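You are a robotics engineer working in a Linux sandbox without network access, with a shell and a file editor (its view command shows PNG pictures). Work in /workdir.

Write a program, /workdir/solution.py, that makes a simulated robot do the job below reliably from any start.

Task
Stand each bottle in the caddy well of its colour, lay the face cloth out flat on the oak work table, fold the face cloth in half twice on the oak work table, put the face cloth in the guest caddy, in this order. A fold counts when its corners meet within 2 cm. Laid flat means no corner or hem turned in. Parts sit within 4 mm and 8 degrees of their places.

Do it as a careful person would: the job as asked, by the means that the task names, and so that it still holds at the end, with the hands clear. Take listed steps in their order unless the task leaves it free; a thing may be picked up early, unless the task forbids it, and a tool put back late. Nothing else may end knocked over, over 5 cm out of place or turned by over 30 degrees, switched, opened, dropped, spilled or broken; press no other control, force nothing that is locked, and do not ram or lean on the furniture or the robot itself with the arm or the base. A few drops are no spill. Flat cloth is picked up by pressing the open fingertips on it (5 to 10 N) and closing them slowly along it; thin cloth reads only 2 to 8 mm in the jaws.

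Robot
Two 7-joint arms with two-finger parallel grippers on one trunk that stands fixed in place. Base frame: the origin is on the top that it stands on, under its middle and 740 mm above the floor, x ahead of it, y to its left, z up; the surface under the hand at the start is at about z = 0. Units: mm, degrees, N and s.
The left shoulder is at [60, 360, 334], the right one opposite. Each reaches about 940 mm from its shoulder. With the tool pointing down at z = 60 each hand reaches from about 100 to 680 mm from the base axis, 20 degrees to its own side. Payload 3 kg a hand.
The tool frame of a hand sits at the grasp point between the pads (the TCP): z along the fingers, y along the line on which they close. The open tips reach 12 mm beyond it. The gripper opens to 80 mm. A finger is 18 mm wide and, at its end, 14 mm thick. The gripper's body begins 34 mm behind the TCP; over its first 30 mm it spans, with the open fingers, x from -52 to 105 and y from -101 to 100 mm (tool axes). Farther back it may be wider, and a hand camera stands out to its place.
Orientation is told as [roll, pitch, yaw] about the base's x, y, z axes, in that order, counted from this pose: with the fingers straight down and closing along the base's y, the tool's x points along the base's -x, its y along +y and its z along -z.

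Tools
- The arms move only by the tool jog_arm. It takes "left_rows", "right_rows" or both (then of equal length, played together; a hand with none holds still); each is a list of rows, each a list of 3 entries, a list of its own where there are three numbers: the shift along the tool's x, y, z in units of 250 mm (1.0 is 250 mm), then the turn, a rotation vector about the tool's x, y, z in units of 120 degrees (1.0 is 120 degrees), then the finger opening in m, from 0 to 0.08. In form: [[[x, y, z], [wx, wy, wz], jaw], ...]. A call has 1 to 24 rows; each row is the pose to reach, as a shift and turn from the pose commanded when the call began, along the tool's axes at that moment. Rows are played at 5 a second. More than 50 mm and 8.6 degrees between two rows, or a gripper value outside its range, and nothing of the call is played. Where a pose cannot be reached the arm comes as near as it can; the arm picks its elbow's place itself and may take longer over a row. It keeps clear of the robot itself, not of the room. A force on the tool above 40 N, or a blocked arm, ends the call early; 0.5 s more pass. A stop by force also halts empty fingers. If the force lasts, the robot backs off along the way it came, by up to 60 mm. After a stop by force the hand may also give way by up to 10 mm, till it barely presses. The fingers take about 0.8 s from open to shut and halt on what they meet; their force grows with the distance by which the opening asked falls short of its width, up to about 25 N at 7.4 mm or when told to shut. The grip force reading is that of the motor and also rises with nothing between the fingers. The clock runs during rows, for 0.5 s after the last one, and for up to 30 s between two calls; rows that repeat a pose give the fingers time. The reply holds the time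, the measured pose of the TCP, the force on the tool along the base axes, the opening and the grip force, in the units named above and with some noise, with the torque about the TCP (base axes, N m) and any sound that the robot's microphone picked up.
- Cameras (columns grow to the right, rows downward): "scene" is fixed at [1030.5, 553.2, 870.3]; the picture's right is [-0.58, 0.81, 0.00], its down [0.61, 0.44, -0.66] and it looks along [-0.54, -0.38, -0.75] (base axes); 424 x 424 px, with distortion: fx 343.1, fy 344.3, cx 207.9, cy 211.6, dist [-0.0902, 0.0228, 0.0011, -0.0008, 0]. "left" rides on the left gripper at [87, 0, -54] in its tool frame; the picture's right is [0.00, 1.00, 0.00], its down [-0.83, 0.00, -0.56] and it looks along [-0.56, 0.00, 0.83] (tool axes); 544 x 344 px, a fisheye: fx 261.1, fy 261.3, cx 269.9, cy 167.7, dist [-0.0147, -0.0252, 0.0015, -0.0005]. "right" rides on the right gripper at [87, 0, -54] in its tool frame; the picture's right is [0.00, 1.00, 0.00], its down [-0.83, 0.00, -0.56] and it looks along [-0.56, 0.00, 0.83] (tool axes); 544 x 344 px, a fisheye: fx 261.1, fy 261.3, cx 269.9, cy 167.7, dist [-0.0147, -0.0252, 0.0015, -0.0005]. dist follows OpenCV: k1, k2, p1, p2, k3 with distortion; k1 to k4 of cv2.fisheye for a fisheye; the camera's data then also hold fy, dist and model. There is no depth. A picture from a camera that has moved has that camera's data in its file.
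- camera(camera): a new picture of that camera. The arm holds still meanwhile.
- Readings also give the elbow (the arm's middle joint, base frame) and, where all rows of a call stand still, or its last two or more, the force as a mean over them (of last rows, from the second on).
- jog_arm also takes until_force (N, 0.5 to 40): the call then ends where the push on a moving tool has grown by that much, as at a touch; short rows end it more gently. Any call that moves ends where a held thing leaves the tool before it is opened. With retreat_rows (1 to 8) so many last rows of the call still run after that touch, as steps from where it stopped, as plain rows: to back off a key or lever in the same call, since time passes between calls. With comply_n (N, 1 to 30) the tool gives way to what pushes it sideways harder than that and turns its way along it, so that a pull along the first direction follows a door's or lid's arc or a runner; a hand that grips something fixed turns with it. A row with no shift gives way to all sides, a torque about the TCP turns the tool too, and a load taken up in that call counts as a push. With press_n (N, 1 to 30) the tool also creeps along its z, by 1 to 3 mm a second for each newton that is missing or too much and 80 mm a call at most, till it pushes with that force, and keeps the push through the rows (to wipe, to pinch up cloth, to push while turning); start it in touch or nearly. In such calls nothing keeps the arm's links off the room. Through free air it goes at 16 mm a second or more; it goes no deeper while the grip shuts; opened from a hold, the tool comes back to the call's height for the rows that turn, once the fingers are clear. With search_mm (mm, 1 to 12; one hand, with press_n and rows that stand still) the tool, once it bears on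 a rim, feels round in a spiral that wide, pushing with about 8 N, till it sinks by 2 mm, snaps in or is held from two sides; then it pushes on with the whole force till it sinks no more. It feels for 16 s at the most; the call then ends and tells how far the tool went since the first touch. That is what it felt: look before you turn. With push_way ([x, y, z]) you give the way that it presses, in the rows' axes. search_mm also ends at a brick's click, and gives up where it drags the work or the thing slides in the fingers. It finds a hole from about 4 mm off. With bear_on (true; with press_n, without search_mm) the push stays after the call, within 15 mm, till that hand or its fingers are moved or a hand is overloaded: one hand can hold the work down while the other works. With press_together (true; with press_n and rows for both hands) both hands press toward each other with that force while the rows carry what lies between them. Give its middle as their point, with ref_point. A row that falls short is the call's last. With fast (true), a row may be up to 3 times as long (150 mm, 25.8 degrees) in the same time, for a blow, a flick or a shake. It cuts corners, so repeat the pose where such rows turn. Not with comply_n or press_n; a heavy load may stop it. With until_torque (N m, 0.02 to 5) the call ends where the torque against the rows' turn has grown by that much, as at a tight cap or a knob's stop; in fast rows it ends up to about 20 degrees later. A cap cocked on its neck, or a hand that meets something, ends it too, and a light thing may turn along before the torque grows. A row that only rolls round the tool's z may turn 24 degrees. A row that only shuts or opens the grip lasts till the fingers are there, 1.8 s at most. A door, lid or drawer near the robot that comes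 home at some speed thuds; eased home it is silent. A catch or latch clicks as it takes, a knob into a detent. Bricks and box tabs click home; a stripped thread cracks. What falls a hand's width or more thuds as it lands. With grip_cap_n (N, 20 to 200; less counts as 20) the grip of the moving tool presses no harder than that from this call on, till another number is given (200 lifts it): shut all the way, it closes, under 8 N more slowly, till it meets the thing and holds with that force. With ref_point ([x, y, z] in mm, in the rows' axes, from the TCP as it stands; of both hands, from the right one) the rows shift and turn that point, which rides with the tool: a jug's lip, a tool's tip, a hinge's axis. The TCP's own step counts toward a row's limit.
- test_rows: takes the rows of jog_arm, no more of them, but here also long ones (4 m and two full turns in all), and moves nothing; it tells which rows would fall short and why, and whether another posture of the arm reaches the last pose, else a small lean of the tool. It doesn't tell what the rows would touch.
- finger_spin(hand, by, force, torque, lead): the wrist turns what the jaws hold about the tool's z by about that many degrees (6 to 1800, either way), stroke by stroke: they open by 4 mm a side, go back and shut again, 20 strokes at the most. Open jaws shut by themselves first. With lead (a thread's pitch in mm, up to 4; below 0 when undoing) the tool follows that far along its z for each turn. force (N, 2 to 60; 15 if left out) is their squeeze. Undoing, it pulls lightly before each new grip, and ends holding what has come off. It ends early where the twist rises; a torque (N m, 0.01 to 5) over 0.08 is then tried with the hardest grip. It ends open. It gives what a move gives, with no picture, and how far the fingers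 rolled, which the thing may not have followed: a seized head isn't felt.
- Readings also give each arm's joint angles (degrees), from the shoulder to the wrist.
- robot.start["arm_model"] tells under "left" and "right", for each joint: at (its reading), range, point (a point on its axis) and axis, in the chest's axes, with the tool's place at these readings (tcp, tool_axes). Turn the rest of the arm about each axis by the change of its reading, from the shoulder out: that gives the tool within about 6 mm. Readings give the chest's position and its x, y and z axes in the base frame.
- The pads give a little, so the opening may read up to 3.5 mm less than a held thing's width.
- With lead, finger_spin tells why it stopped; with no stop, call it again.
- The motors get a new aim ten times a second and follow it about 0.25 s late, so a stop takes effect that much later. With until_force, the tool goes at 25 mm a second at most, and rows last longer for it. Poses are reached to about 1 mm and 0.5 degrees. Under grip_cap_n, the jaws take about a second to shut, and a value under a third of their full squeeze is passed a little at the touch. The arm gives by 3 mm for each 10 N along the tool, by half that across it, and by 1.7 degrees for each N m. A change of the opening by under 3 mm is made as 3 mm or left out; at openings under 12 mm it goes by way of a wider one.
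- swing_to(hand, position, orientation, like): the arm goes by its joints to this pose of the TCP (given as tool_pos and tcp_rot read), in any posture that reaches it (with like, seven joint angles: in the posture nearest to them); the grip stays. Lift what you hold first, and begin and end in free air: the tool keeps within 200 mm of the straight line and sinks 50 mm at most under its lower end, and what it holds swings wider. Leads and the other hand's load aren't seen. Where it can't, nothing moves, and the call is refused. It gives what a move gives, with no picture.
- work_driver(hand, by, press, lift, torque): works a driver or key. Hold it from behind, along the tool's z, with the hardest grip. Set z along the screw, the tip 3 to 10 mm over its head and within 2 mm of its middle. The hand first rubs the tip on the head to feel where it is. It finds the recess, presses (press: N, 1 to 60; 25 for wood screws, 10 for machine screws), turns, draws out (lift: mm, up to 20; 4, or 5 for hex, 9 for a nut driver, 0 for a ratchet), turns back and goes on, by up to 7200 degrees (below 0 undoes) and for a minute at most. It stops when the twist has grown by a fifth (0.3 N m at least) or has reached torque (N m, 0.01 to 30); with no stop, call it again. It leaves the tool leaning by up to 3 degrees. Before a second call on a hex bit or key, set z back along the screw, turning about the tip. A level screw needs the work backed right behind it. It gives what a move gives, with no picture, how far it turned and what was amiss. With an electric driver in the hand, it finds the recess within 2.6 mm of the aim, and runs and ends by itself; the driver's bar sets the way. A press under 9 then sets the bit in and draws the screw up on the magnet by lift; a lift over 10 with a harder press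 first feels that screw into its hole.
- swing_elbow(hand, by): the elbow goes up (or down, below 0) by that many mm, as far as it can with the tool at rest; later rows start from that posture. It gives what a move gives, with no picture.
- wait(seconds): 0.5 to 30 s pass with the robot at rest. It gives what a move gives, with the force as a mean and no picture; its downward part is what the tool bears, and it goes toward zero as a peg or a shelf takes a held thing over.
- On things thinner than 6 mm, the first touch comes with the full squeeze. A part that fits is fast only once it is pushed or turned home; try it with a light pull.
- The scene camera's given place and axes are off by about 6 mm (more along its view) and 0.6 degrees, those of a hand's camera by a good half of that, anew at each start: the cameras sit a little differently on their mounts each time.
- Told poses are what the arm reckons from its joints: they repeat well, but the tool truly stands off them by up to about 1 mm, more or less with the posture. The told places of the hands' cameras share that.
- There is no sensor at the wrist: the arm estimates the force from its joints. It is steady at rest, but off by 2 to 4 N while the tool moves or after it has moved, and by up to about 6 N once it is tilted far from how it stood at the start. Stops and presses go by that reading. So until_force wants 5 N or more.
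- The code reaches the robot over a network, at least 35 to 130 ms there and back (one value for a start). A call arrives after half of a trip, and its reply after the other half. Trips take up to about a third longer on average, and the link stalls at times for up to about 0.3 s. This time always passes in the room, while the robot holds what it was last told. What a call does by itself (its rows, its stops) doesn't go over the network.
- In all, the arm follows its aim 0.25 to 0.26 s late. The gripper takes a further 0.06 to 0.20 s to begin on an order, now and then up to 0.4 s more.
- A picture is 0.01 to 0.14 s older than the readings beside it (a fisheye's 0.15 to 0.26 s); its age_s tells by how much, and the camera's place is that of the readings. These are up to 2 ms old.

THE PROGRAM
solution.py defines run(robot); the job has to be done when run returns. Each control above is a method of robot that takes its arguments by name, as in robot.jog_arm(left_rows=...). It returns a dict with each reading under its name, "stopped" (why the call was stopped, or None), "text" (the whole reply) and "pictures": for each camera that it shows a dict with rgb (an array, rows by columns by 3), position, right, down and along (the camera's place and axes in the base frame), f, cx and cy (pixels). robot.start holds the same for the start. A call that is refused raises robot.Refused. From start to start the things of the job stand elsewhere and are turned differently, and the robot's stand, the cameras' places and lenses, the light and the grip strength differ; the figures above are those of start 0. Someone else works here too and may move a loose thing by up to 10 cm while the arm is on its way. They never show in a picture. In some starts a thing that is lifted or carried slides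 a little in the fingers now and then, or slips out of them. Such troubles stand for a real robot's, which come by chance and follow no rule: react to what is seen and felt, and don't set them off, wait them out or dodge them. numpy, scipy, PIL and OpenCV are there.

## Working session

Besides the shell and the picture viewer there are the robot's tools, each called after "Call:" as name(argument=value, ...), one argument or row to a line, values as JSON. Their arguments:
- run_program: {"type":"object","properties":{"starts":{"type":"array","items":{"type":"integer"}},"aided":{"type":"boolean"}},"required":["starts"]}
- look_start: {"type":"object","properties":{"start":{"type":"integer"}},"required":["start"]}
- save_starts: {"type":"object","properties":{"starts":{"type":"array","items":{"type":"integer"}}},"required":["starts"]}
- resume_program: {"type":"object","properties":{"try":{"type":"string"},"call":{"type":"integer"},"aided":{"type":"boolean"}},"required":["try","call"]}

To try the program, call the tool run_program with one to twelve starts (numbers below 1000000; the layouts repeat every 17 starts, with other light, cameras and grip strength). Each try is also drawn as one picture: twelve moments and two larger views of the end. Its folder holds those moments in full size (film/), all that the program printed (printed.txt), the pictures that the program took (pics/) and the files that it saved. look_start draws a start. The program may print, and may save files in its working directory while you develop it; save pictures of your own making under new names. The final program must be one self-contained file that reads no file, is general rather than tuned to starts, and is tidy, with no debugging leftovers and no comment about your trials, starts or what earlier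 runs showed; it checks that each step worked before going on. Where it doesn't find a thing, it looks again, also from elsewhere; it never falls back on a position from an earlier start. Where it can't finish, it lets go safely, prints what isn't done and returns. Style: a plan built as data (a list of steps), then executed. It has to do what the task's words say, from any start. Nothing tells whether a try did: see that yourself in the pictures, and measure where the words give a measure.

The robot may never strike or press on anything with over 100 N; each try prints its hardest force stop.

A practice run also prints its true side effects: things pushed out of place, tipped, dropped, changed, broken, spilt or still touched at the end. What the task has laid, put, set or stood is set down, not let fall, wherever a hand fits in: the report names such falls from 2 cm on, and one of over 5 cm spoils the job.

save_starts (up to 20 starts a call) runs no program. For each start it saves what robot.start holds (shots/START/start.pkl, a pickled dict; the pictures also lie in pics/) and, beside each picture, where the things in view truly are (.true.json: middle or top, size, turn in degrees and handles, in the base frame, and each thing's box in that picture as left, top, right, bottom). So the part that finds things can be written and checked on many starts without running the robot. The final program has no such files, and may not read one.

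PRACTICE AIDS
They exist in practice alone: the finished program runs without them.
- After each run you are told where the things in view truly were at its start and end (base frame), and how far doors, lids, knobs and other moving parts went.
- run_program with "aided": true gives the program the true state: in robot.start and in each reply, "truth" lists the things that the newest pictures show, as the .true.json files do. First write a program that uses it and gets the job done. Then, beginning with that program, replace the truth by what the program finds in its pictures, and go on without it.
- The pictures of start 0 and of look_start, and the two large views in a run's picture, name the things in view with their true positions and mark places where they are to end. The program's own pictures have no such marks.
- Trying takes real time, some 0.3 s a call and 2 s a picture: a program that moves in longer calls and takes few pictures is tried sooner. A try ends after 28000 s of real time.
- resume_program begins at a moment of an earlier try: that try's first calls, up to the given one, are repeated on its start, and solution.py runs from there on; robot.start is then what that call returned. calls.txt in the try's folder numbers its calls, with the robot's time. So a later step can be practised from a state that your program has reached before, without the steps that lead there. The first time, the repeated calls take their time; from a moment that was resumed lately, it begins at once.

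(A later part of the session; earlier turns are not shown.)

```bash
cd /workdir && cat src/30_caddy.py | sed -n 1,75p; cat dev/mon.py dev/un.py; ls runs/050_start418/pics | tail -8; tail -30 runs/050_start418/calls.txt | cut -c1-200
```

```text
# ---------------------------------------------------------------- the caddy

@dataclass
class Caddy:
    middle: np.ndarray      # the middle well
    yaw: float              # from the cloth bay toward the wells
    colours: list           # of the wells, from right to left

    def point(self, out, left):
        return self.middle + np.multiply.outer(out, heading(self.yaw)) + np.multiply.outer(left, heading(self.yaw + 90))

    def left_of(self, colour):
        return (self.colours.index(colour) - 2) * WELL_PITCH

    def well(self, colour):
        return self.point(0.0, self.left_of(colour))

    @property
    def bay(self):
        return self.point(-BAY_BEHIND, 0.0)

    def label_misfits(self, view, left):
        """How far the hue of the label that lies so far to the left is from each colour's."""
        out, aside = np.meshgrid(np.linspace(-9, 9, 5) - LABEL_BEHIND, np.linspace(-15, 15, 7))
        hues = view.at(view.hue, at_height(self.point(out, left + aside), WELL_TOP))
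        return {colour: np.median(np.abs(wrap(hues - hue))) for colour, hue in HUES.items()}

    def shows_label(self, view, colour):
        misfits = self.label_misfits(view, self.left_of(colour))
        note("label", colour, round(misfits[colour]), min(misfits, key=misfits.get))
        return misfits[colour] < 22

    def rims(self):
        """Points on top of its walls and of the block with the wells."""
        outs, lefts = np.arange(-CADDY_BEHIND, CADDY_AHEAD + 1, 5.0), np.linspace(-CADDY_HALF_WIDTH, CADDY_HALF_WIDTH, 30)
        out, left = np.meshgrid(outs, lefts)
        solid = (out == outs[0]) | (out > -50) | (np.abs(left) == CADDY_HALF_WIDTH)
        return at_height(self.point(out[solid], left[solid]), WELL_TOP)

    def local(self, places):
        return (places - self.middle) @ heading(self.yaw), (places - self.middle) @ heading(self.yaw + 90)

    def on_well_block(self, places):
        out, left = self.local(places)
        return (np.abs(out + 12) < 48) & (np.abs(left) < 135)

    def in_bay(self, places):
        out, left = self.local(places)
        return (np.abs(out + BAY_BEHIND) < CADDY_BEHIND - BAY_BEHIND) & (np.abs(left) < CADDY_HALF_WIDTH)


def find_caddy(view, near=None):
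    """The row of five coloured labels with the wells beside it, or None. `near` is where it last stood."""
    grid = Grid(TABLE_AREA, 2.0)
    top = at_height(grid.xy, WELL_TOP)
    shares = [cv2.blur(view.at(view.evidence(colour), top), (7, 7)) for colour in HUES]
    light = view.at(view.log.mean(2), top)
    hollow = np.clip(cv2.blur(light, (21, 21)) - cv2.blur(light, (9, 9)), 0, 0.3)
    hollow *= cv2.erode(view.at(view.clear, top), np.ones((21, 21)))
    places = grid.xy[cv2.dilate(np.max(shares, axis=0), np.ones((5, 5))) > 0.3]
    yaws = np.arange(-180.0, 180.0, 3.0)
    if near:
        places = places[np.linalg.norm(places - near.middle, axis=1) < 170]
        yaws = near.yaw + np.arange(-45.0, 46.0, 3.0)
    if not len(places):
        return None
    lefts, best = np.arange(-2, 3) * WELL_PITCH, (0.0, None, None)
    for yaw in yaws:
        row = places[:, None] + np.multiply.outer(lefts, heading(yaw + 90))
        labels = np.minimum(np.dstack([grid.at(share, row) for share in shares]), 0.6)
        score = np.minimum(labels.max(2).sum(1), labels.max(1).sum(1))
        score += 2 * grid.at(hollow, row + LABEL_BEHIND * heading(yaw)).sum(1)
        if score.max() > best[0]:
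import sys,glob,json,cv2,numpy as np,os
d=sys.argv[1]; lo=int(sys.argv[2]); hi=int(sys.argv[3]); zmin=float(sys.argv[4]) if len(sys.argv)>4 else 300
T=[]
for f in sorted(glob.glob(d+'/pics/*.png')):
    n=int(os.path.basename(f)[:3]); j=json.load(open(f[:-3]+'json'))
    if lo<=n<=hi and j['position'][2]>zmin and 'scene' not in f:
        im=cv2.resize(cv2.imread(f)[0:260,72:472],(260,169),interpolation=cv2.INTER_AREA)
        cv2.putText(im,os.path.basename(f)[:5]+' %d,%d'%tuple(j['position'][:2]),(3,14),0,0.45,(255,255,255),1); T.append(im)
while len(T)%6: T.append(T[0]*0)
cv2.imwrite('/tmp/a.png',np.vstack([np.hstack(T[i:i+6]) for i in range(0,len(T),6)]))
import sys; sys.path.insert(0,'/workdir/dev')
from geo import *
import json,cv2
def pic(d,n,cam='right'):
    p=json.load(open(f'{d}/pics/{n:03d}_{cam}.json')); p['rgb']=cv2.imread(f'{d}/pics/{n:03d}_{cam}.png')[:,:,::-1].copy(); return p
class Run:
    def __init__(s,m,d):
        s.m,s.d=m,d; s.gains=m.oak_gains(pic(d,0)['rgb']); s.mount=np.zeros(6)
        ns=sorted(int(f.split('/')[-1][:3]) for f in glob.glob(d+'/pics/*_right.png'))[1:6]
        vs=[s.view(n) for n in ns]; s.mount,s.caddy=m.calibrate(vs,m.find_caddy(vs[0]))
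    def view(s,n): return s.m.View(pic(s.d,n),s.mount,s.gains,80)
212_right.json
212_right.png
214_right.json
214_right.png
225_right.json
225_right.png
227_right.json
227_right.png
161 323.0 s camera
162 326.3 s jog_arm
163 326.4 s camera
164 329.9 s jog_arm
165 334.5 s jog_arm
166 334.6 s camera
167 335.6 s jog_arm
168 338.0 s jog_arm
169 342.4 s jog_arm
170 343.4 s jog_arm
171 348.8 s jog_arm
172 352.0 s jog_arm
173 352.1 s camera
174 355.2 s jog_arm
175 355.3 s camera
176 358.4 s jog_arm
177 358.5 s camera
178 359.7 s jog_arm
179 362.2 s jog_arm
180 365.8 s jog_arm
181 371.2 s jog_arm
182 372.2 s jog_arm
183 374.1 s jog_arm
184 375.9 s jog_arm
185 377.1 s jog_arm
186 379.9 s jog_arm
187 380.1 s camera
188 382.7 s jog_arm
189 382.8 s camera
190 385.7 s jog_arm
```

```bash
cd /workdir && for f in dev/s{1,2,3,4,5,6,7,8,9,10,11}.py; do echo "=== $f $(date -r $f +%H:%M)"; head -c 1500 $f; done | head -c 16000
```

```text
=== dev/s1.py 22:07
WORK_BESIDE = 315.0
def peek(r, tag, *a, cam='left'):
    r.call('camera', camera=cam); gaps(tag, *a)
def own(): return np.array(truth('face cloth')['own_corners'], float)
def prepare(robot):
    rig = Rig(robot); job = BottleWork(rig); cloth = ClothWork(rig, job)
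    job.find_the_caddy(); cloth.survey()
    for _ in range(5):
        cloth.spread()
        if cloth.lies_flat(): break
    cloth.fold_once(); cloth.is_halved(); cloth.fold_again(); cloth.is_quartered()
    return rig, job, cloth
def straddle(self, depth, advance, pitch, press):
    rig = self.rig
    corners = self.outline.quad()[0]
    k = np.linalg.norm(corners - own()[:, :2].mean(0), axis=1).argmin()
    d = unit(corners.mean(0) - corners[k]); yaw = bearing(d)
    goal = pose(corners[k] + depth * d, 0, yaw, pitch); goal[:2] -= 12 * axes(goal)[:2, 2]
    self.come_down({'left': goal}, 80, 14)
    before = own()[:, :2].mean(0); z0 = rig.pose('left')[2]
    openings = [80] * 3 + list(np.arange(76, 13, -4)) + [0] * 3
    here = rig.pose('left')
    rig.play({'left': [(shifted(here, advance * (80 - max(o, 14)) / 66 * d), o) for o in openings]}, press_n=press)
    rig.call('camera', camera='left')
    gaps('NIP', 'z', z0, rig.pose('left')[2], 'w', rig.width('left'), 'tipdepth', (rig.pose('left')[:2] - own()[:, :2]) @ d)
    return corners, d, yaw
def run(robot):
    rig, job, cloth = prepare(robot)
    V = [(26, 0, 0, 5), (26, 15, 0, 5), (32, 0, 0, 5), (40, 0, 0, 7), (26, 10, 20, 5), (26, 10, -20, 5)][START % 6]
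  === dev/s2.py 22:24
def carry(self, to, floor, yaw0, yaw1, opening, press, shift):
    rig = self.rig
    corners = self.outline.quad()[0]; c = corners.mean(0)
    turn = wrap(bearing(corners[1] + corners[2] - corners[0] - corners[3]), 90.0)
    off = unit(own()[:, :2].mean(0) - c) * shift
    goal = pose(c + off, 0, yaw0 + turn, 20); goal[:2] -= 12 * axes(goal)[:2, 2]
    self.come_down({'right': goal}, opening, 35)
    z0 = rig.pose('right')[2]
    openings = [opening] * 3 + list(np.arange(opening - 4, 19, -4)) + [0] * 3
    rig.play({'right': [(rig.pose('right'), o) for o in openings]}, press_n=press)
    here = rig.pose('right')
    peek(rig, 'NIP', 'z', z0, here[2], 'w', rig.width('right'))
    o2 = Rotation.from_euler('z', yaw1 - yaw0 - turn, degrees=True).apply([*off, 0])[:2]
    end = pose(to + o2, here[2] + floor, yaw1, 20); end[:2] -= 12 * axes(end)[:2, 2]
    rig.move({'right': [at_level(here, 125)]}, step=15, rest=2); peek(rig, 'HANG'); rig.call('camera', camera='scene')
    rig.move({'right': [at_level(end, 125), raised(end, 12)]}, step=15, rest=1)
    rig.touch('right', raised(end, -8), 5, 4)
    peek(rig, 'LAID', rig.pose('right')[2] - end[2])
    rig.play({'right': [(rig.pose('right'), o) for o in list(np.arange(24, opening + 1, 4)) + [opening] * 2]}, press_n=3)
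    rig.move({'right': raised(rig.pose('right'), 80)}, step=20)
    self.expected = to
    self.is_quartered()
def run(robot):
    rig, job, cloth = prepare(robot)
    yaw, opening, press, shift = V = [(0, 80, 5, 0), (90,=== dev/s3.py 23:16
def run(robot):
    rig, job, cloth = prepare(robot)
    V = [dict(), dict(high=60), dict(back=15, low=32, rel=1), dict(nip=Nip(48, 6, 0, 0)), dict(nip=Nip(28, 6, 0, 0)), dict(back=20, low=32, nip=TWO_LAYERS, rel=0.3)][START % 6]
    P.update(V); note('VAR', V)
    cloth.slide_to_caddy(); cloth.is_beside_caddy(); cloth.stow(); cloth.is_in_caddy()
=== dev/s4.py 00:38
def run(robot):
    P.update(dict(left=27, right=32, off=9, off2=2, short2=30, back=22, low=32, nip=SPINE, high=78, end=-6))
    rig, job, cloth = prepare(robot)
    V = [dict(rel=-0.3), dict(rel=0.3)][START % 2]
    P.update(V); note('VAR', V)
    cloth.slide_to_caddy(); cloth.is_beside_caddy(); cloth.stow(); cloth.is_in_caddy()
=== dev/s5.py 00:07
def trial(self, nip):
    rig, left = self.rig, heading(self.caddy.yaw + 90)
    corners = self.outline.quad()[0]
    self.pinch({"right": Edge(corners[:2].mean(0), left, self.caddy.yaw, 20)}, nip, 30)
    peek(rig, "NIP", rig.pose("right")[2], rig.width("right"))
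    here = rig.pose("right")
    there = shifted(here, self.caddy.bay - corners.mean(0) - 16 * left)
    def go(path, step=15):
        rig.move({"right": [at_level(shifted(p, aside * left), z) for p, aside, z in path]}, step=step, rest=2)
    def finish(k):
        peek(rig, f"T_L{k}")
        go([(there, 22, 32)], 6); peek(rig, f"T_B{k}")
    def hang(k):
        go([(there, 40, 70), (there, 110, 150), (there, 125, 200), (there, 230, 200)]); peek(rig, f"T_H{k}")
    go([(here, -10, 78), (there, 70, 78), (there, 20, 59), (there, 0, 32)]); finish(0)
    hang(1); go([(there, 230, 165), (there, 130, 150), (there, 0, 32)]); finish(1)
    hang(2); go([(there, 230, 165), (there, 150, 150), (there, 70, 120), (there, 20, 75), (there, 0, 32)]); finish(2)
    hang(3); go([(there, 230, 165), (there, 150, 110), (there, 90, 55), (there, 50, 36), (there, 0, 32)]); finish(3)
    self.expected = self.caddy.bay
    self.release({"right": 0.3 * left}, 53)
def run(robot):
    P.update(dict(left=27, right=32, off=9, off2=3, short2=32))
    rig, job, cloth = prepare(robot)
    V = [TWO_LAYERS, SPINE][START % 2]
    note('VAR', V)
    cloth.slide_to_caddy(); cloth.is_beside_caddy(); trial(cloth, V); cloth.is_in_caddy()
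=== dev/s6.py 00:56
def stroke(self, height, opening, by, k):
    rig, left = self.rig, heading(self.caddy.yaw + 90)
    start = pose(self.outline.middle + (40 - opening / 2) * left, 5 + height + 14.4, self.caddy.yaw, 20)
    start[:2] -= 12 * axes(start)[:2, 2]
    rig.travel({"right": at_level(start, 70)}, 70, jaw=opening, rest=1)
    rig.move({"right": start}, step=10, rest=2)
    f = rig.state['right_force']
    rig.move({"right": shifted(start, by * left)}, step=3, rest=2)
    rig.move({"right": at_level(shifted(start, by * left), 70)}, step=15, rest=1)
    peek(rig, f"T_S{k}", f)
def closeups(self):
    rig = self.rig
    c = self.outline.quad()[0][3]
    for p in (pose(c + (70, 0), 130, 0, 20), pose(c + (60, 60), 110, 45, 20), pose(c + (20, 0), 160, 0, 20)):
        rig.travel({"right": p}, 110, jaw=80); peek(rig, "CLOSE")
def run(robot):
    P.update(dict(left=27, right=32, off=9, off2=2, short2=32, back=22, low=32, nip=SPINE, high=78, end=-6, rel=-0.3))
    rig, job, cloth = prepare(robot)
    opening = [0, 50][START % 2]
    note('VAR', opening)
    cloth.slide_to_caddy(); cloth.is_beside_caddy(); cloth.stow(); cloth.is_in_caddy(); closeups(cloth)
    for k, h in enumerate((23, 20, 17, 14)):
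        stroke(cloth, h, opening, 8, k)
    closeups(cloth)
=== dev/s7.py 01:11
def fold_again(self):
    rig = self.rig
    near_right, far_right, far_left, near_left = self.outline.quad()[0]
    start, end = (near + P["share"] * (far - near) for near, far in ((near_left, far_left), (near_right, far_right)))
    way = unit(end - start)
    self.pinch({"right": Edge(start, way, bearing(way) + 90)}, TWO_LAYERS, 14)
    goal = pose(end - P["short2"] * way + P["off2"] * across(way), P["z2"], bearing(way) + 90)
    self.expected = self.expected + CLOTH_SIDE / 4 * way
    rig.move({"right": arc(rig.pose("right"), goal, P["arc2"])}, rest=2)
    self.release({"right": way}, 75)
ClothWork.fold_again = fold_again
def stow(self):
    rig, left = self.rig, heading(self.caddy.yaw + 90)
    corners = self.outline.quad()[0]
    self.pinch({"right": Edge(corners[:2].mean(0), left, self.caddy.yaw, 20)}, P["nip"], 30)
    peek(rig, "NIP", rig.pose("right")[2], rig.width("right"))
    here = rig.pose("right")
    there = shifted(here, self.caddy.bay - corners.mean(0) + P["end"] * left)
    high, low = P["high"], P["low"]
    path = [(here, -10, high), (there, 70, high), (there, 20, 0.5 * high + 20), (there, 0, low)]
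    self.expected = self.caddy.bay
    rig.move({"right": [at_level(shifted(p, aside * left), z) for p, aside, z in path]}, step=15, rest=2)
    peek(rig, "LAID")
    if P["back"]: rig.move({"right": at_level(shifted(there, P["back"] * left), low)}, step=6, rest=2)
    self.release({"right": P["rel"] * left}, P["open"])
ClothWork.stow = stow
def closeup(self):=== dev/s8.py 01:11
def run(robot):
    P.update(MIRROR)
    rig, job, cloth = prepare(robot)
    V = dict(nip=[Nip(48,4,9,1), Nip(56,5,12,1), Nip(64,6,10,1), Nip(48,6,14,1), Nip(56,10,9,0.5), Nip(40,4,14,1)][START % 6])
    P.update(V); note('VAR', V)
    cloth.slide_to_caddy(); cloth.is_beside_caddy(); cloth.stow(); cloth.is_in_caddy(); closeup(cloth)
=== dev/s9.py 01:47
def stroke(self, height, by, k):
    rig, left = self.rig, heading(self.caddy.yaw + 90)
    end = pose((self.caddy.bay[0] - 8, self.outline.middle[1] + 38), 5 + height + 14.4, self.caddy.yaw, 20)
    end[:2] -= 12 * axes(end)[:2, 2]
    start = shifted(end, -by)
    rig.travel({"right": at_level(start, 70)}, 70, jaw=30, rest=0)
    rig.move({"right": start}, step=10, rest=2)
    f = rig.state['right_force']
    rig.move({"right": end}, step=3, rest=2)
    rig.move({"right": at_level(end, 70)}, step=15)
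    return f
def closeups(self, tag, *a):
    rig = self.rig
    c = self.caddy.bay + (-78, 78)
    for p in (pose(c + (85, 0), 120, 0, 20), pose(c + (80, 60), 110, 35, 20)):
        rig.travel({"right": p}, 110, jaw=80); peek(rig, "CLOSE")
    gaps(tag, *a)
def run(robot):
    P.update(dict(left=25, right=29, off=8, off2=3, short2=32, back=22, low=32, nip=TWO_LAYERS, high=78, end=-20, rel=0.3))
    rig, job, cloth = prepare(robot)
    cloth.slide_to_caddy(); cloth.is_beside_caddy(); cloth.stow(); cloth.is_in_caddy(); closeups(cloth, 'T_0')
    for k in range(1, 3):
        c = own()[:, :2]
        r = np.array([c[:, 0].min(), c[:, 1].max()]) - c[3]
        by = 1.2 * (r - (-4, 6)) * (np.abs(r) > (8, 12))
        if length(by) < 4: break
        f = stroke(cloth, 14, by, k); closeups(cloth, f'T_{k}', by, f[2])
=== dev/s10.py 01:37
def stroke(self, hand, point, yaw, height, by):
    rig = self.rig
    start = pose(point - by / 2, height + 12, yaw)
    rig.make_way_for(hand)
    rig.travel({hand: at_level(start, 60)}, 60, jaw=20, rest=0)
    rig.move({hand: start}, step=10, rest=2)
    f = rig.state[hand + '_force']
    rig.move({hand: shifted(start, by)}, step=3, rest=2)
    rig.move({hand: at_level(shifted(start, by), 60)}, step=15)
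    return f
def run(robot):
    P.update(dict(left=25, right=29, off=8))
    rig = Rig(robot); job = BottleWork(rig); cloth = ClothWork(rig, job)
    job.find_the_caddy(); cloth.survey()
    for _ in range(4):
        cloth.spread()
        if cloth.lies_flat(): break
    corners = cloth.outline.quad()[0]
    def closeup(tag, *a):
        rig.travel({"right": pose(corners[0] + (0, 100), 130, 90)}, 110, jaw=80); rig.call('camera', camera='right')
        note(tag, own()[[2, 3]].tolist(), own()[2] - own()[3], own()[1] - own()[0], *a)
    closeup('CLOSE')
    cloth.fold_once(); cloth.is_halved()
    height, inx = [(9, 45), (7, 45), (5, 45), (3.5, 45), (7, 80), (5, 80)][START % 6]
    note('VAR', height, inx)
    closeup('CLOSE')
    for by in (-8, 8, 8, -8, -8):
        f = stroke(cloth, 'right', corners[0] + (inx, 45), 90, height, np.array([by, 0.0]))
        closeup('CLOSE', by, f[2])
=== dev/s11.py 02:03
def draw_out_by_hem(self, shortest, longest):
    nip = (TOP_LAYER, TWO_LAYERS)[self.empty_nips % 2]
    for hem in sorted(self.outline.hems(shortest, longest), key=lambda run: run[:, 0].mean()):
        edges = hem_edges(hem)
        inward = edges["left"].inward
        note("hem", hem[0], hem[-1], self.can_nip(edges, nip))
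        if self.can_nip(edges, nip):
            self.pinch(edges, nip, 25)
            span = length(hem[-1] - hem[0])
            aside = (CLOTH_SIDE if abs(span - CLOTH_SIDE) < 36 else span) / 2 - P['aside']
            if P['rev']: self.lay_out({"left": (-aside, -90), "right": (aside, 90)}, np.array([385.0, self.work_y]), heading(180), 280)
            else: self.lay_out({"left": (aside, -90), "right": (-aside, 90)}, np.array([640.0, self.work_y]), heading(0), 280)
            return True
        if ((self.outline.rim - hem[0]) @ inward).max() < 0.65 * CLOTH_SIDE:
            self.slide((hem[0] + hem[-1]) / 2 + 50 * inward, bearing(inward), np.array([WORK_X, self.work_y]), 0.0)
            return True
    return False
ClothWork.draw_out_by_hem = draw_out_by_hem
_gaps = gaps
def gaps(tag, *a):
    if tag != 'FOLD1': return _gaps(tag, *a)
    c = own(); o = np.argsort(-c[:, 1]); L, R = o[:2], o[2:]
    top = lambda ij: (ij[0], ij[1]) if ij[0] in FAR else (ij[1], ij[0])
    note(tag, *(c[t] - c[b] for t, b in (top(L), top(R))), '|', *a)
FAR = []
def run(robot):
    P.update(dict(left=25, right=29, off=8))
    V = [dict(rev=1, aside=20), dict(rev=0, asid
```

```bash
cd /workdir && for d in $(grep -l "T_0\|T_S0" runs/*/log.txt); do echo "== $d"; grep -E "\] (FOLD2|STOWED|T_|VAR)" $d | cut -c1-170; done | head -120
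```

```text
== runs/030_start24/log.txt
[137s w381 c58 p14] FOLD2 [1. 8. 5.] [-10.   6.  10.] [ 6. 11. 20.] 17 | True 
[137s w381 c58 p14] VAR 0 
[166s w443 c70 p17] FOLD2 [2. 8. 5.] [-9.  6. 10.] [ 6. 10. 19.] 16 | True 
[190s w527 c85 p22] STOWED [ 5. 15.  5.] [ 0. 11.  9.] [19. 10. 20.] 21 | True [3.45 1.22] mid [6. 1.] bay [291.0, -425.0] top 43.0 
[206s w554 c96 p26] T_S0 [ 5. 15.  5.] [ 0. 11.  9.] [19. 10. 20.] 21 | [1.2, -0.9, 2.2] 
[212s w569 c101 p27] T_S1 [ 5. 16.  4.] [ 1. 15.  9.] [20. 13. 19.] 24 | [0.4, -1.1, 0.8] 
[218s w586 c106 p28] T_S2 [ 5. 17.  3.] [ 1. 17.  9.] [20. 17. 17.] 26 | [1.7, -1.9, 2.4] 
[224s w604 c111 p29] T_S3 [ 5. 19.  2.] [ 1. 19.  7.] [19. 22. 15.] 29 | [-0.4, -1.8, 2.1] 
== runs/030_start25/log.txt
[134s w366 c58 p14] FOLD2 [2. 6. 5.] [ 0.  8. 11.] [ 2.  5. 20.] 8 | True 
[134s w366 c58 p14] VAR 50 
[161s w426 c70 p17] FOLD2 [3. 6. 5.] [ 1.  7. 11.] [ 3.  3. 19.] 7 | True 
[185s w511 c85 p22] STOWED [11.  1.  9.] [ 4. -8. 13.] [ -2. -20.  19.] 25 | True [ 4.2  -1.12] mid [ 2. -1.] bay [341.0, -425.0] top 42.0 
[200s w541 c96 p26] T_S0 [11.  1.  9.] [ 4. -8. 13.] [ -4. -20.  18.] 26 | [-0.2, -0.4, 0.4] 
[205s w556 c101 p27] T_S1 [11.  1.  9.] [ 4. -7. 13.] [ -4. -19.  18.] 25 | [0.4, 0.4, 1.3] 
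[211s w573 c106 p28] T_S2 [11.  2.  9.] [ 4. -7. 13.] [ -5. -15.  19.] 23 | [0.9, 0.3, 3.1] 
[217s w589 c111 p29] T_S3 [11.  2.  9.] [ 4. -5. 12.] [ -5. -13.  19.] 22 | [0.1, 0.2, 4.0] 
== runs/030_start26/log.txt
[140s w386 c58 p14] FOLD2 [2. 4. 5.] [ 3. 13.  9.] [ 4.  5. 20.] 13 | True 
[140s w386 c58 p14] VAR 0 
[168s w452 c70 p17] FOLD2 [2. 5. 5.] [ 3. 13.  9.] [ 2.  4. 20.] 13 | True 
[192s w532 c85 p22] STOWED [3. 8. 4.] [ 4. 12.  9.] [-1. -4. 20.] 17 | True [-2.16 -0.3 ] mid [-3. -2.] bay [290.0, -425.0] top 41.0 
[207s w560 c96 p26] T_S0 [3. 8. 4.] [ 4. 12.  9.] [-1. -4. 20.] 17 | [-1.7, 1.4, -0.4] 
[213s w575 c101 p27] T_S1 [3. 8. 5.] [ 4. 12.  9.] [-2. -4. 19.] 17 | [0.3, 0.9, 0.1] 
[219s w590 c106 p28] T_S2 [3. 8. 5.] [ 4. 12.  9.] [-3. -3. 18.] 17 | [1.5, 2.2, 2.4] 
[224s w605 c111 p29] T_S3 [2. 9. 4.] [ 3. 15.  9.] [-4.  1. 18.] 16 | [-0.6, 1.0, 3.1] 
== runs/030_start27/log.txt
[135s w370 c58 p14] FOLD2 [2. 4. 5.] [ 1. 15.  8.] [ 3.  7. 19.] 15 | True 
[135s w370 c58 p14] VAR 50 
[163s w430 c70 p17] FOLD2 [2. 4. 5.] [ 1. 14.  8.] [ 2.  6. 19.] 14 | True 
[188s w514 c85 p22] STOWED [2. 5. 5.] [ 4. 12.  9.] [ 5. -5. 19.] 17 | True [-2.4   4.94] mid [-3.  2.] bay [291.0, -425.0] top 40.0 
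[202s w543 c96 p26] T_S0 [2. 6. 5.] [ 4. 13.  9.] [ 3. -3. 19.] 16 | [-0.1, 1.0, 1.1] 
[208s w560 c101 p27] T_S1 [2. 6. 5.] [ 4. 14.  8.] [ 2. -2. 19.] 16 | [1.1, -0.3, 0.5] 
[213s w577 c106 p28] T_S2 [1. 6. 5.] [ 3. 16.  7.] [ 1.  1. 18.] 16 | [1.5, -0.1, 1.9] 
[219s w594 c111 p29] T_S3 [1. 8. 5.] [ 3. 18.  6.] [ 1.  6. 18.] 18 | [-0.4, 0.1, 3.1] 
== runs/030_start28/log.txt
[134s w365 c58 p14] FOLD2 [5. 6. 5.] [ 1.  7. 10.] [10.  7. 18.] 12 | True 
[134s w365 c58 p14] VAR 0 
[162s w426 c70 p17] FOLD2 [5. 6. 5.] [ 0.  7. 10.] [ 9.  7. 18.] 11 | True 
[185s w511 c85 p22] STOWED [ 7. 14.  3.] [-5.  2. 11.] [ 2. -5. 18.] 20 | True [-4.69  6.16] mid [-2.  5.] bay [290.0, -325.0] top 43.0 
[199s w538 c96 p26] T_S0 [ 6. 14.  3.] [-5.  2. 11.] [ 2. -5. 18.] 19 | [0.5, 0.3, 0.6] 
[205s w554 c101 p27] T_S1 [ 6. 14.  3.] [-5.  2. 11.] [ 2.  0. 18.] 16 | [1.2, 0.2, 0.5] 
[211s w570 c106 p28] T_S2 [ 6. 15.  3.] [-5.  4. 11.] [ 2.  5. 18.] 16 | [1.2, -0.3, 1.4] 
[217s w587 c111 p29] T_S3 [ 7. 18.  1.] [-5.  8. 10.] [ 3. 11. 17.] 19 | [0.9, 0.7, 1.7] 
== runs/030_start29/log.txt
[141s w372 c58 p14] FOLD2 [4. 4. 4.] [ 1. 12.  8.] [ 2.  4. 18.] 12 | True 
[141s w372 c58 p14] VAR 50 
[169s w434 c70 p17] FOLD2 [4. 5. 4.] [ 1. 12.  8.] [ 1.  3. 18.] 12 | True 
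[196s w522 c85 p22] STOWED [6. 7. 5.] [ 7.  7. 11.] [ 3. -9. 19.] 16 | True [-1.89 -0.17] mid [-3. -2.] bay [290.0, -425.0] top 43.0 
[211s w552 c96 p26] T_S0 [6. 7. 5.] [ 7.  7. 11.] [ 3. -8. 18.] 16 | [0.2, -1.3, 1.1] 
[217s w569 c101 p27] T_S1 [6. 7. 5.] [ 7.  8. 11.] [ 2. -2. 19.] 11 | [1.6, 1.1, 3.4] 
[224s w586 c106 p28] T_S2 [6. 8. 5.] [ 7.  9. 10.] [ 2.  0. 19.] 11 | [-0.6, 0.1, 3.2] 
[230s w604 c111 p29] T_S3 [ 6. 11.  4.] [ 6. 12.  9.] [ 1.  5. 18.] 13 | [1.1, 0.1, 3.9] 
== runs/032_start0/log.txt
[107s w262 c48 p12] FOLD2 [1. 3. 7.] [ 7.  3. 13.] [12.  1. 20.] 12 | True 
[107s w262 c48 p12] VAR 14 
[134s w316 c60 p15] FOLD2 [1. 3. 7.] [ 8.  3. 13.] [12.  0. 20.] 12 | True 
[159s w419 c75 p20] STOWED [0. 3. 8.] [ 6. -3. 13.] [  8. -10.  19.] 15 | True [-4.1   6.77] mid [-6.  6.] bay [340.0, -325.0] top 40.0 
[164s w428 c79 p22] T_0 [0. 3. 8.] [ 6. -3. 13.] [  8. -10.  19.] 15 | 
[176s w467 c87 p24] T_1 [-3.  4.  6.] [ 0.  3. 12.] [ 1. -4. 19.] 9 | [-7.5 12. ] 5.6 
[187s w494 c95 p26] T_2 [-3.  4.  5.] [ 0.  3. 11.] [ 1. -3. 19.] 8 | [-0.   4.5] 4.3 
== runs/032_start1/log.txt
[135s w322 c58 p14] FOLD2 [8. 6. 8.] [20. 11. 12.] [10.  6. 18.] 23 | True 
[135s w322 c58 p14] VAR 11 
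[163s w379 c70 p17] FOLD2 [9. 6. 8.] [20. 11. 12.] [10.  5. 18.] 23 | True 
[186s w483 c85 p22] STOWED [13. -8.  9.] [22. -4. 13.] [  3. -19.  17.] 24 | True [3.14 6.94] mid [3. 4.] bay [291.0, -425.0] top 46.0 
[192s w492 c89 p24] T_0 [13. -8.  9.] [22. -4. 13.] [  3. -19.  17.] 24 | 
[204s w531 c97 p26] T_1 [11. -5.  8.] [21.  5. 13.] [ 3. -3. 18.] 22 | [ 0. 21.] 9.4 
[216s w560 c105 p28] T_2 [11. -4.  8.] [22.  9. 12.] [ 3.  1. 18.] 24 | [0.  4.5] 8.3 
[227s w586 c113 p30] T_3 [10. -4.  8.] [21. 10. 11.] [ 2.  4. 17.] 23 | [0.  4.5] 8.1 
== runs/032_start10/log.txt
[136s w367 c58 p14] FOLD2 [2. 5. 5.] [ 6.  9. 12.] [21. 10. 20.] 23 | True 
[136s w367 c58 p14] VAR 14 
[165s w441 c70 p17] FOLD2 [2. 5. 5.] [ 5.  9. 12.] [19. 10. 20.] 21 | True 
[190s w564 c85 p22] STOWED [5. 1. 7.] [ 4.  2. 13.] [18.  2. 21.] 18 | True [-2.53  6.66] mid [-4.  4.] bay [290.0, -425.0] top 41.0 
[195s w573 c89 p24] T_0 [5. 1. 7.] [ 4.  2. 13.] [18.  2. 21.] 18 | 
[207s w613 c97 p26] T_1 [4. 0. 6.] [-2.  3. 12.] [ 6.  3. 21.] 8 | [-22.5  -0. ] 5.0 
[219s w644 c105 p28] T_2 [3. 0. 6.] [-4.  2. 12.] [ 4.  2. 21.] 8 | [-7.5 -0. ] 7.9 
[231s w669 c113 p30] T_3 [3. 0. 6.] [-5.  1. 12.] [ 2.  1. 21.] 8 | [-7.5 -0. ] 4.5 
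== runs/032_start11/log.txt
[139s w375 c58 p14] FOLD2 [2. 5. 6.] [13. 12.  9.] [13.  5. 19.] 18 | True 
[139s w375 c58 p14] VAR 11 
[168s w440 c70 p17] FOLD2 [2. 5. 6.] [13. 13.  9.] [12.  4. 19.] 18 | True 
[192s w567 c85 p22] STOWED [6. 3. 7.] [16. 13.  8.] [ 9. -1. 18.] 21 | True [3.67 6.5 ] mid [3. 3.] bay [290.0, -325.0] top 43.0 
[198s w578 c89 p24] T_0 [6. 3. 7.] [16. 13.  8.] [ 9. -1. 18.] 21 | 
[210s w613 c97 p26] T_1 [5. 3. 5.] [14. 16.  7.] [-1.  4. 16.] 21 | [-9.  13.5] 7.0 
[222s w643 c105 p28] T_2 [5. 4. 5.] [12. 19.  3.] [-3.  9. 16.] 22 | [ 0.  10.5] 5.8 
[233s w667 c113 p30] T_3 [4. 4. 5.] [11. 21.  2.] [-4. 13. 15.] 24 | [0.  7.5] 3.3 
== runs/032_start2/log.txt
[138s w372 c58 p14] FOLD2 [2. 5. 7.] [ 8.  5. 13.] [13.  3. 19.] 13 | True 
[138s w372 c58 p14] VAR 14 
[165s w429 c70 p17] FOLD2 [2. 6. 7.] [ 8.  6. 13.] [12.  4. 19.] 13 | True 
[189s w548 c85 p22] STOWED [1. 5. 8.] [ 2. -2. 13.] [ 7. -4. 20.] 11 | True [-0.22  2.1 ] mid [-3.  1.] bay [340.0, -375.0] top 41.0 
[194s w558 c89 p24] T_0 [1. 5. 8.] [ 2. -2. 13.] [ 7. -4. 20.] 11 | 
[205s w591 c97 p26] T_1 [0. 6. 7.] [ 1.  0. 12.] [ 2. -3. 19.] 9 | [-6.  6.] 3.9 
[217s w619 c105 p28] T_2 [0. 6. 6.] [ 1.  2. 12.] [ 2.  0. 19.] 6 | [0. 6.] 5.4 
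== runs/032_start3/log.txt
[134s w349 c58 p14] FOLD2 [3. 6. 5.] [11. 13.  9.] [12.  7. 20.] 17 | True 
[134s w349 c58 p14] VAR 11 
[162s w417 c70 p17] FOLD2 [2. 7. 4.] [10. 14.  9.] [11.  7. 20.] 17 | True 
[186s w537 c85 p22] STOWED [8. 5. 5.] [13.  9.  9.] [ 6. -6. 19.] 17 | True [3.16 6.74] mid [2. 3.] bay [290.0, -375.0] top 44.0 
[192s w546 c89 p24] T_0 [8. 5. 5.] [13.  9.  9.] [ 6. -6. 19.] 17 | 
[204s w587 c97 p26] T_1 [6. 7. 4.] [10. 14.  7.] [ 1.  2. 18.] 17 | [-4.5 15. ] 6.9 
[216s w619 c105 p28] T_2 [6. 8. 4.] [ 9. 17.  6.] [-2.  7. 17.] 19 | [ 0.  10.5] 7.2 
[227s w650 c113 p30] T_3 [5. 9. 3.] [ 8. 19.  5.] [-3. 11. 17.] 21 | [0.  7.5] 6.0 
== runs/032_start4/log.txt
[136s w314 c58 p14] FOLD2 [4. 6. 6.] [ 4.  8. 12.] [18.  9. 19.] 20 | True 
[136s w314 c58 p14] VAR 14 
[164s w373 c70 p17] FOLD2 [3. 6. 7.] [ 3.  8. 12.] [17. 10. 20.] 20 | True 
[189s w480 c85 p22] STOWED [11.  8.  6.] [ 9. 11. 12.] [22.  9. 21.] 24 | True [ 3.38 13.61] mid [ 2. 12.] bay [341.0, -425.0] top 47.0 
[194s w489 c89 p24] T_0 [11.  8.  6.] [ 9. 11. 12.] [22.  9. 21.] 24 | 
[207s w531 c97 p26] T_1 [5. 9. 5.] [-5.  8. 10.] [-3.  5. 19.] 10 | [-28.5  -0. ] 5.5 
== runs/032_start5/log.txt
[140s w385 c58 p14] FOLD2 [4. 4. 7.] [13.  9. 10.] [12.  3. 20.] 16 | True 
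[140s w385 c58 p14] VAR 11 
[168s w454 c70 p17] FOLD2 [4. 4. 7.] [13.  9. 10.] [11.  2. 20.] 16 | True 
[194s w576 c85 p22] STOWED [18.  8.  6.] [25. 10. 10.] [16. -2. 19.] 27 | True [ 4.72 11.4 ] mid [2. 8.] bay [341.0, -375.0] top 43.0 
[199s w587 c89 p24] T_0 [18.  8.  6.] [25. 10. 10.] [16. -2. 19.] 27 | 
[212s w624 c97 p26] T_1 [13. 10.  4.] [16. 12. 10.] [-2. -2. 17.] 23 | [-19.5  10.5] 8.8 
```

```bash
cd /workdir && python3 - <<'E'
import cv2,numpy as np,pickle
T=[]
for s,ns in ((1,(22,23,24)),(4,(22,23,24)),(0,(20,21,22))):
    for n in ns:
        im=cv2.imread(f'runs/032_start{s}/my_p{n:03d}.png')[0:300,72:472]
        cv2.putText(im,f'{s} {n}',(3,14),0,0.5,(255,255,255),1); T.append(im)
cv2.imwrite('/tmp/a.png',np.vstack([np.hstack(T[i:i+3]) for i in range(0,9,3)]))
E
```

```text
(no output)
```

View /tmp/a.png

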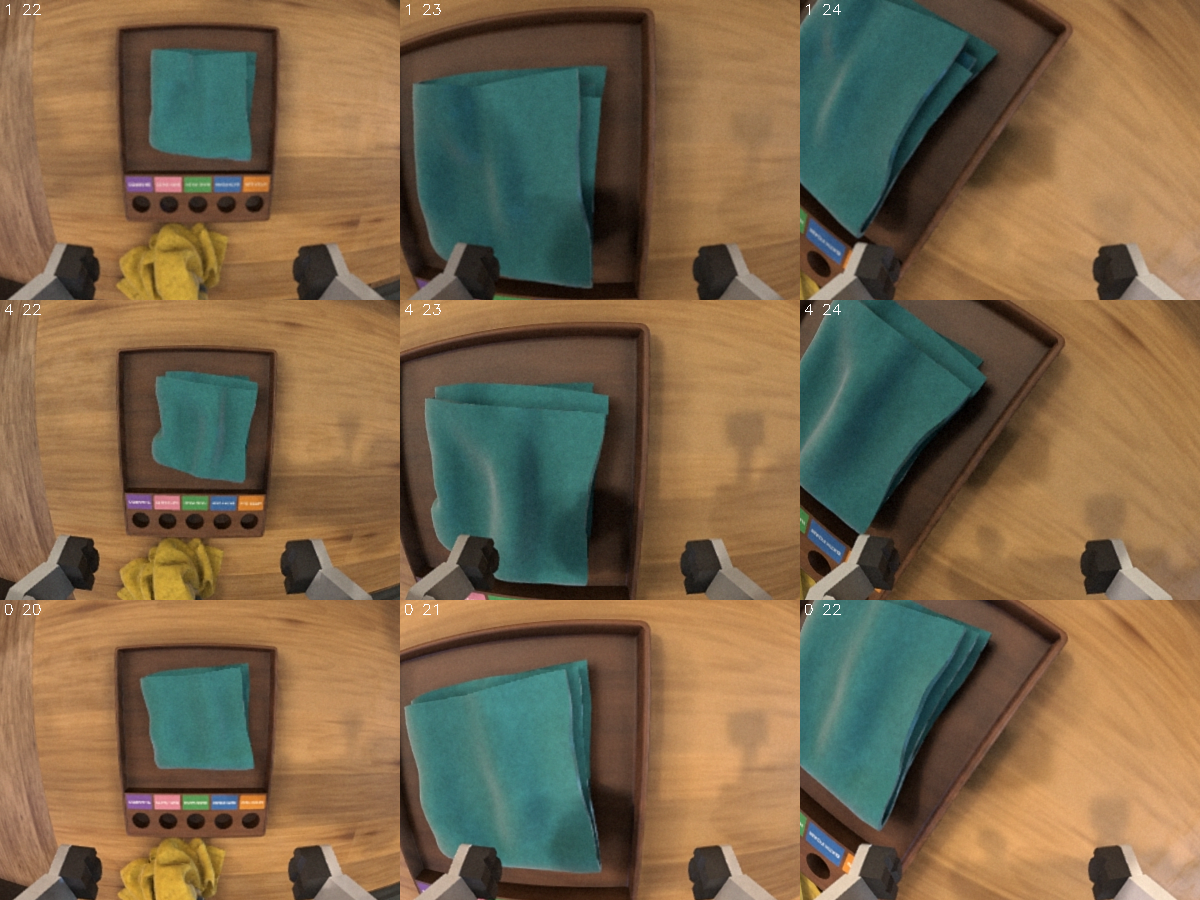

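```bash
cd /workdir && for d in runs/032_start{5,6,7,8,9}; do echo "== $d"; grep -E "\] (STOWED|T_|VAR)" $d/log.txt | cut -c1-150; done; for d in runs/033*; do echo "== $d"; grep -E "\] (CLOSE|VAR)" $d/log.txt | cut -c1-170; done | head -50; grep -n "def stroke" -A14 runs/032_start0/solution.py
```

```text
== runs/032_start5
[140s w385 c58 p14] VAR 11 
[194s w576 c85 p22] STOWED [18.  8.  6.] [25. 10. 10.] [16. -2. 19.] 27 | True [ 4.72 11.4 ] mid [2. 8.] bay [341.0, -375.0] top 43.0 
[199s w587 c89 p24] T_0 [18.  8.  6.] [25. 10. 10.] [16. -2. 19.] 27 | 
[212s w624 c97 p26] T_1 [13. 10.  4.] [16. 12. 10.] [-2. -2. 17.] 23 | [-19.5  10.5] 8.8 
[224s w655 c105 p28] T_2 [12. 12.  3.] [15. 17.  6.] [-3.  6. 17.] 23 | [ 0.  13.5] 7.8 
[236s w680 c113 p30] T_3 [12. 14.  4.] [16. 18.  7.] [-2. 13. 20.] 24 | [0. 9.] 9.2 
== runs/032_start6
[136s w350 c58 p14] VAR 14 
[190s w535 c85 p22] STOWED [ 4. -1.  6.] [ 2.  5. 11.] [-9. -9. 18.] 18 | True [4.29 9.84] mid [0. 6.] bay [341.0, -375.0] top 41.0 
[196s w545 c89 p24] T_0 [ 4. -1.  6.] [ 2.  5. 11.] [-9. -9. 18.] 18 | 
[208s w584 c97 p26] T_1 [3. 0. 6.] [ 3. 10.  9.] [-9.  0. 17.] 16 | [ 0.  13.5] 5.1 
[219s w615 c105 p28] T_2 [3. 1. 5.] [ 3. 14.  6.] [-9.  6. 17.] 14 | [0.  7.5] 4.7 
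[231s w643 c113 p30] T_3 [3. 1. 5.] [ 3. 14.  6.] [-8.  8. 16.] 14 | [0.  4.5] 4.3 
== runs/032_start7
[134s w314 c58 p14] VAR 11 
[186s w482 c85 p22] STOWED [12.  5.  7.] [21. 13. 10.] [ 6. -1. 18.] 25 | True [3.55 7.98] mid [1. 5.] bay [290.0, -425.0] top 42.0 
[191s w491 c89 p24] T_0 [12.  5.  7.] [21. 13. 10.] [ 6. -1. 18.] 25 | 
[202s w525 c97 p26] T_1 [11.  5.  6.] [19. 16.  8.] [ 3.  7. 17.] 25 | [-4.5 13.5] 5.6 
[214s w555 c105 p28] T_2 [11.  5.  6.] [19. 18.  6.] [ 2. 10. 16.] 26 | [0. 6.] 6.3 
[225s w584 c113 p30] T_3 [10.  5.  6.] [17. 19.  5.] [ 0. 11. 16.] 25 | [0.  4.5] 5.8 
== runs/032_start8
[154s w363 c68 p16] VAR 14 
[207s w531 c95 p24] STOWED [10.  3.  6.] [ 7. 11. 11.] [12.  2. 19.] 13 | True [-0.15 11.03] mid [-1.  7.] bay [340.0, -425.0] top 43.0 
[212s w539 c99 p26] T_0 [10.  3.  6.] [ 7. 11. 11.] [12.  2. 19.] 13 | 
[224s w570 c107 p28] T_1 [5. 2. 6.] [ 2. 10. 10.] [-1.  0. 20.] 10 | [-13.5   6. ] 1.7 
[236s w595 c115 p30] T_2 [5. 3. 5.] [ 1. 12.  9.] [ 1.  5. 19.] 12 | [0.  7.5] 2.9 
== runs/032_start9
[136s w316 c58 p14] VAR 11 
[190s w483 c85 p22] STOWED [12.  6.  6.] [18. 10.  8.] [12.  1. 20.] 21 | True [ 7.33 17.45] mid [ 5. 10.] bay [291.0, -421.0] top 42.0 
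[196s w491 c89 p24] T_0 [12.  6.  6.] [18. 10.  8.] [12.  1. 20.] 21 | 
[207s w527 c97 p26] T_1 [10.  5.  5.] [16. 10.  6.] [ 3.  0. 18.] 19 | [-13.5   6. ] 7.6 
[218s w556 c105 p28] T_2 [7. 7. 4.] [11. 13.  7.] [-1.  2. 17.] 17 | [0.  7.5] 5.8 
[230s w585 c113 p30] T_3 [ 6. 11.  4.] [ 9. 18.  7.] [-2.  8. 18.] 20 | [0. 9.] 6.3 
== runs/033_start0
[68s w178 c28 p9] CLOSE [[657.0, -159.0, 4.0], [358.0, -146.0, 3.0]] [299. -13.   1.] [297. -13.   5.] 
[95s w251 c40 p11] VAR 9 45 
[99s w259 c42 p12] CLOSE [[358.0, -137.0, 18.0], [361.0, -147.0, 3.0]] [-3. 10. 15.] [-2.  4. 11.] 
[108s w276 c48 p13] CLOSE [[351.0, -135.0, 18.0], [354.0, -145.0, 3.0]] [-3. 10. 15.] [-1.  3. 11.] -8 1.8 
[116s w294 c54 p14] CLOSE [[357.0, -135.0, 18.0], [361.0, -145.0, 3.0]] [-4. 10. 15.] [-1.  4. 11.] 8 2.5 
[125s w314 c60 p15] CLOSE [[365.0, -137.0, 18.0], [368.0, -147.0, 3.0]] [-3. 10. 15.] [-1.  4. 11.] 8 3.6 
[133s w333 c66 p16] CLOSE [[357.0, -136.0, 18.0], [360.0, -147.0, 3.0]] [-3. 11. 15.] [-1.  4. 11.] -8 3.3 
[142s w352 c72 p17] CLOSE [[349.0, -136.0, 18.0], [353.0, -146.0, 3.0]] [-4. 10. 15.] [-2.  4. 11.] -8 4.1 
== runs/033_start1
[91s w208 c38 p11] CLOSE [[657.0, -259.0, 4.0], [356.0, -250.0, 3.0]] [301.  -9.   1.] [294. -11.   3.] 
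[119s w279 c50 p13] VAR 7 45 
[123s w287 c52 p14] CLOSE [[355.0, -241.0, 9.0], [360.0, -249.0, 3.0]] [-5.  8.  6.] [-5.  0.  9.] 
[132s w308 c58 p15] CLOSE [[347.0, -241.0, 9.0], [352.0, -249.0, 3.0]] [-5.  8.  6.] [-6.  0.  8.] -8 3.5 
[141s w329 c64 p16] CLOSE [[355.0, -243.0, 9.0], [360.0, -251.0, 3.0]] [-5.  8.  6.] [-6.  0.  8.] 8 5.0 
[150s w348 c70 p17] CLOSE [[361.0, -244.0, 9.0], [367.0, -251.0, 3.0]] [-6.  7.  6.] [-6.  0.  8.] 8 7.1 
[159s w366 c76 p18] CLOSE [[353.0, -244.0, 9.0], [359.0, -251.0, 3.0]] [-6.  7.  6.] [-6.  0.  8.] -8 4.9 
[168s w383 c82 p19] CLOSE [[346.0, -244.0, 9.0], [351.0, -250.0, 3.0]] [-5.  6.  6.] [-6.  0.  8.] -8 5.9 
== runs/033_start2
[93s w230 c38 p11] CLOSE [[669.0, -206.0, 3.0], [369.0, -207.0, 3.0]] [300.   1.   0.] [296.  -6.   3.] 
[120s w300 c50 p13] VAR 5 45 
[125s w306 c52 p14] CLOSE [[368.0, -199.0, 19.0], [373.0, -207.0, 3.0]] [-5.  8. 16.] [-1.  3.  9.] 
[134s w326 c58 p15] CLOSE [[359.0, -199.0, 19.0], [364.0, -206.0, 3.0]] [-5.  7. 16.] [-1.  3.  9.] -8 7.9 
[142s w345 c64 p16] CLOSE [[368.0, -200.0, 19.0], [373.0, -207.0, 3.0]] [-5.  7. 16.] [-1.  3.  9.] 8 9.4 
[151s w365 c70 p17] CLOSE [[375.0, -201.0, 19.0], [380.0, -207.0, 3.0]] [-5.  6. 16.] [-1.  3.  9.] 8 8.2 
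[161s w385 c76 p18] CLOSE [[366.0, -200.0, 19.0], [371.0, -207.0, 3.0]] [-5.  7. 16.] [-1.  3.  9.] -8 8.2 
[170s w404 c82 p19] CLOSE [[357.0, -199.0, 18.0], [363.0, -206.0, 3.0]] [-6.  7. 15.] [-1.  3.  9.] -8 7.5 
== runs/033_start3
[95s w241 c38 p11] CLOSE [[664.0, -204.0, 3.0], [364.0, -202.0, 3.0]] [300.  -2.   0.] [294.  -9.   9.] 
[123s w309 c50 p13] VAR 3.5 45 
[127s w315 c52 p14] CLOSE [[364.0, -190.0, 19.0], [364.0, -200.0, 3.0]] [ 0. 10. 16.] [ 1.  5. 10.] 
[136s w335 c58 p15] CLOSE [[355.0, -189.0, 19.0], [356.0, -200.0, 3.0]] [-1. 11. 16.] [ 2.  5. 10.] -8 11.5 
[145s w356 c64 p16] CLOSE [[364.0, -190.0, 19.0], [364.0, -200.0, 3.0]] [ 0. 10. 16.] [ 2.  5. 10.] 8 10.9 
[154s w375 c70 p17] CLOSE [[370.0, -191.0, 19.0], [371.0, -201.0, 3.0]] [-1. 10. 16.] [ 2.  5. 10.] 8 9.9 
[163s w394 c76 p18] CLOSE [[362.0, -190.0, 19.0], [363.0, -200.0, 3.0]] [-1. 10. 16.] [ 2.  5. 10.] -8 11.8 
[172s w413 c82 p19] CLOSE [[353.0, -189.0, 19.0], [354.0, -199.0, 3.0]] [-1. 10. 16.] [ 2.  5. 10.] -8 12.1 
== runs/033_start4
[96s w240 c38 p11] CLOSE [[664.0, -259.0, 3.0], [365.0, -255.0, 3.0]] [299.  -4.   0.] [296.  -8.   3.] 
[126s w311 c50 p13] VAR 7 80 
[130s w318 c52 p14] CLOSE [[364.0, -243.0, 18.0], [369.0, -253.0, 3.0]] [-5. 10. 15.] [-2.  5.  7.] 
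[139s w339 c58 p15] CLOSE [[356.0, -242.0, 18.0], [360.0, -252.0, 3.0]] [-4. 10. 15.] [-2.  6.  7.] -8 4.5 
[149s w359 c64 p16] CLOSE [[364.0, -243.0, 19.0], [367.0, -253.0, 3.0]] [-3. 10. 16.] [-2.  6.  7.] 8 4.1 
[158s w377 c70 p17] CLOSE [[371.0, -245.0, 19.0], [375.0, -254.0, 3.0]] [-4.  9. 16.] [-2.  6.  7.] 8 3.1 
[168s w398 c76 p18] CLOSE [[362.0, -244.0, 18.0], [366.0, -254.0, 3.0]] [-4. 10. 15.] [-2.  6.  7.] -8 3.0 
[177s w420 c82 p19] CLOSE [[354.0, -241.0, 18.0], [358.0, -251.0, 3.0]] [-4. 10. 15.] [-3.  6.  7.] -8 4.2 
== runs/033_start5
[96s w240 c38 p11] CLOSE [[659.0, -212.0, 4.0], [358.0, -199.0, 3.0]] [301. -13.   1.] [296. -15.   3.] 
[126s w312 c50 p13] VAR 5 80 
[130s w319 c52 p14] CLOSE [[357.0, -188.0, 9.0], [359.0, -197.0, 3.0]] [-2.  9.  6.] [-4.  2.  8.] 
[140s w341 c58 p15] CLOSE [[346.0, -185.0, 9.0], [352.0, -196.0, 3.0]] [-6. 11.  6.] [-4.  3.  8.] -8 6.2 
1493:def stroke(self, height, by, k):
1494-    rig, left = self.rig, heading(self.caddy.yaw + 90)
1495-    end = pose((self.caddy.bay[0] - 8, self.outline.middle[1] + 38), 5 + height + 14.4, self.caddy.yaw, 20)
1496-    end[:2] -= 12 * axes(end)[:2, 2]
1497-    start = shifted(end, -by)
1498-    rig.travel({"right": at_level(start, 70)}, 70, jaw=30, rest=0)
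1499-    rig.move({"right": start}, step=10, rest=2)
1500-    f = rig.state['right_force']
1501-    rig.move({"right": end}, step=3, rest=2)
1502-    rig.move({"right": at_level(end, 70)}, step=15)
1503-    return f
1504-def closeups(self, tag, *a):
1505-    rig = self.rig
1506-    c = self.caddy.bay + (-78, 78)
1507-    for p in (pose(c + (85, 0), 120, 0, 20), pose(c + (80, 60), 110, 35, 20)):
```

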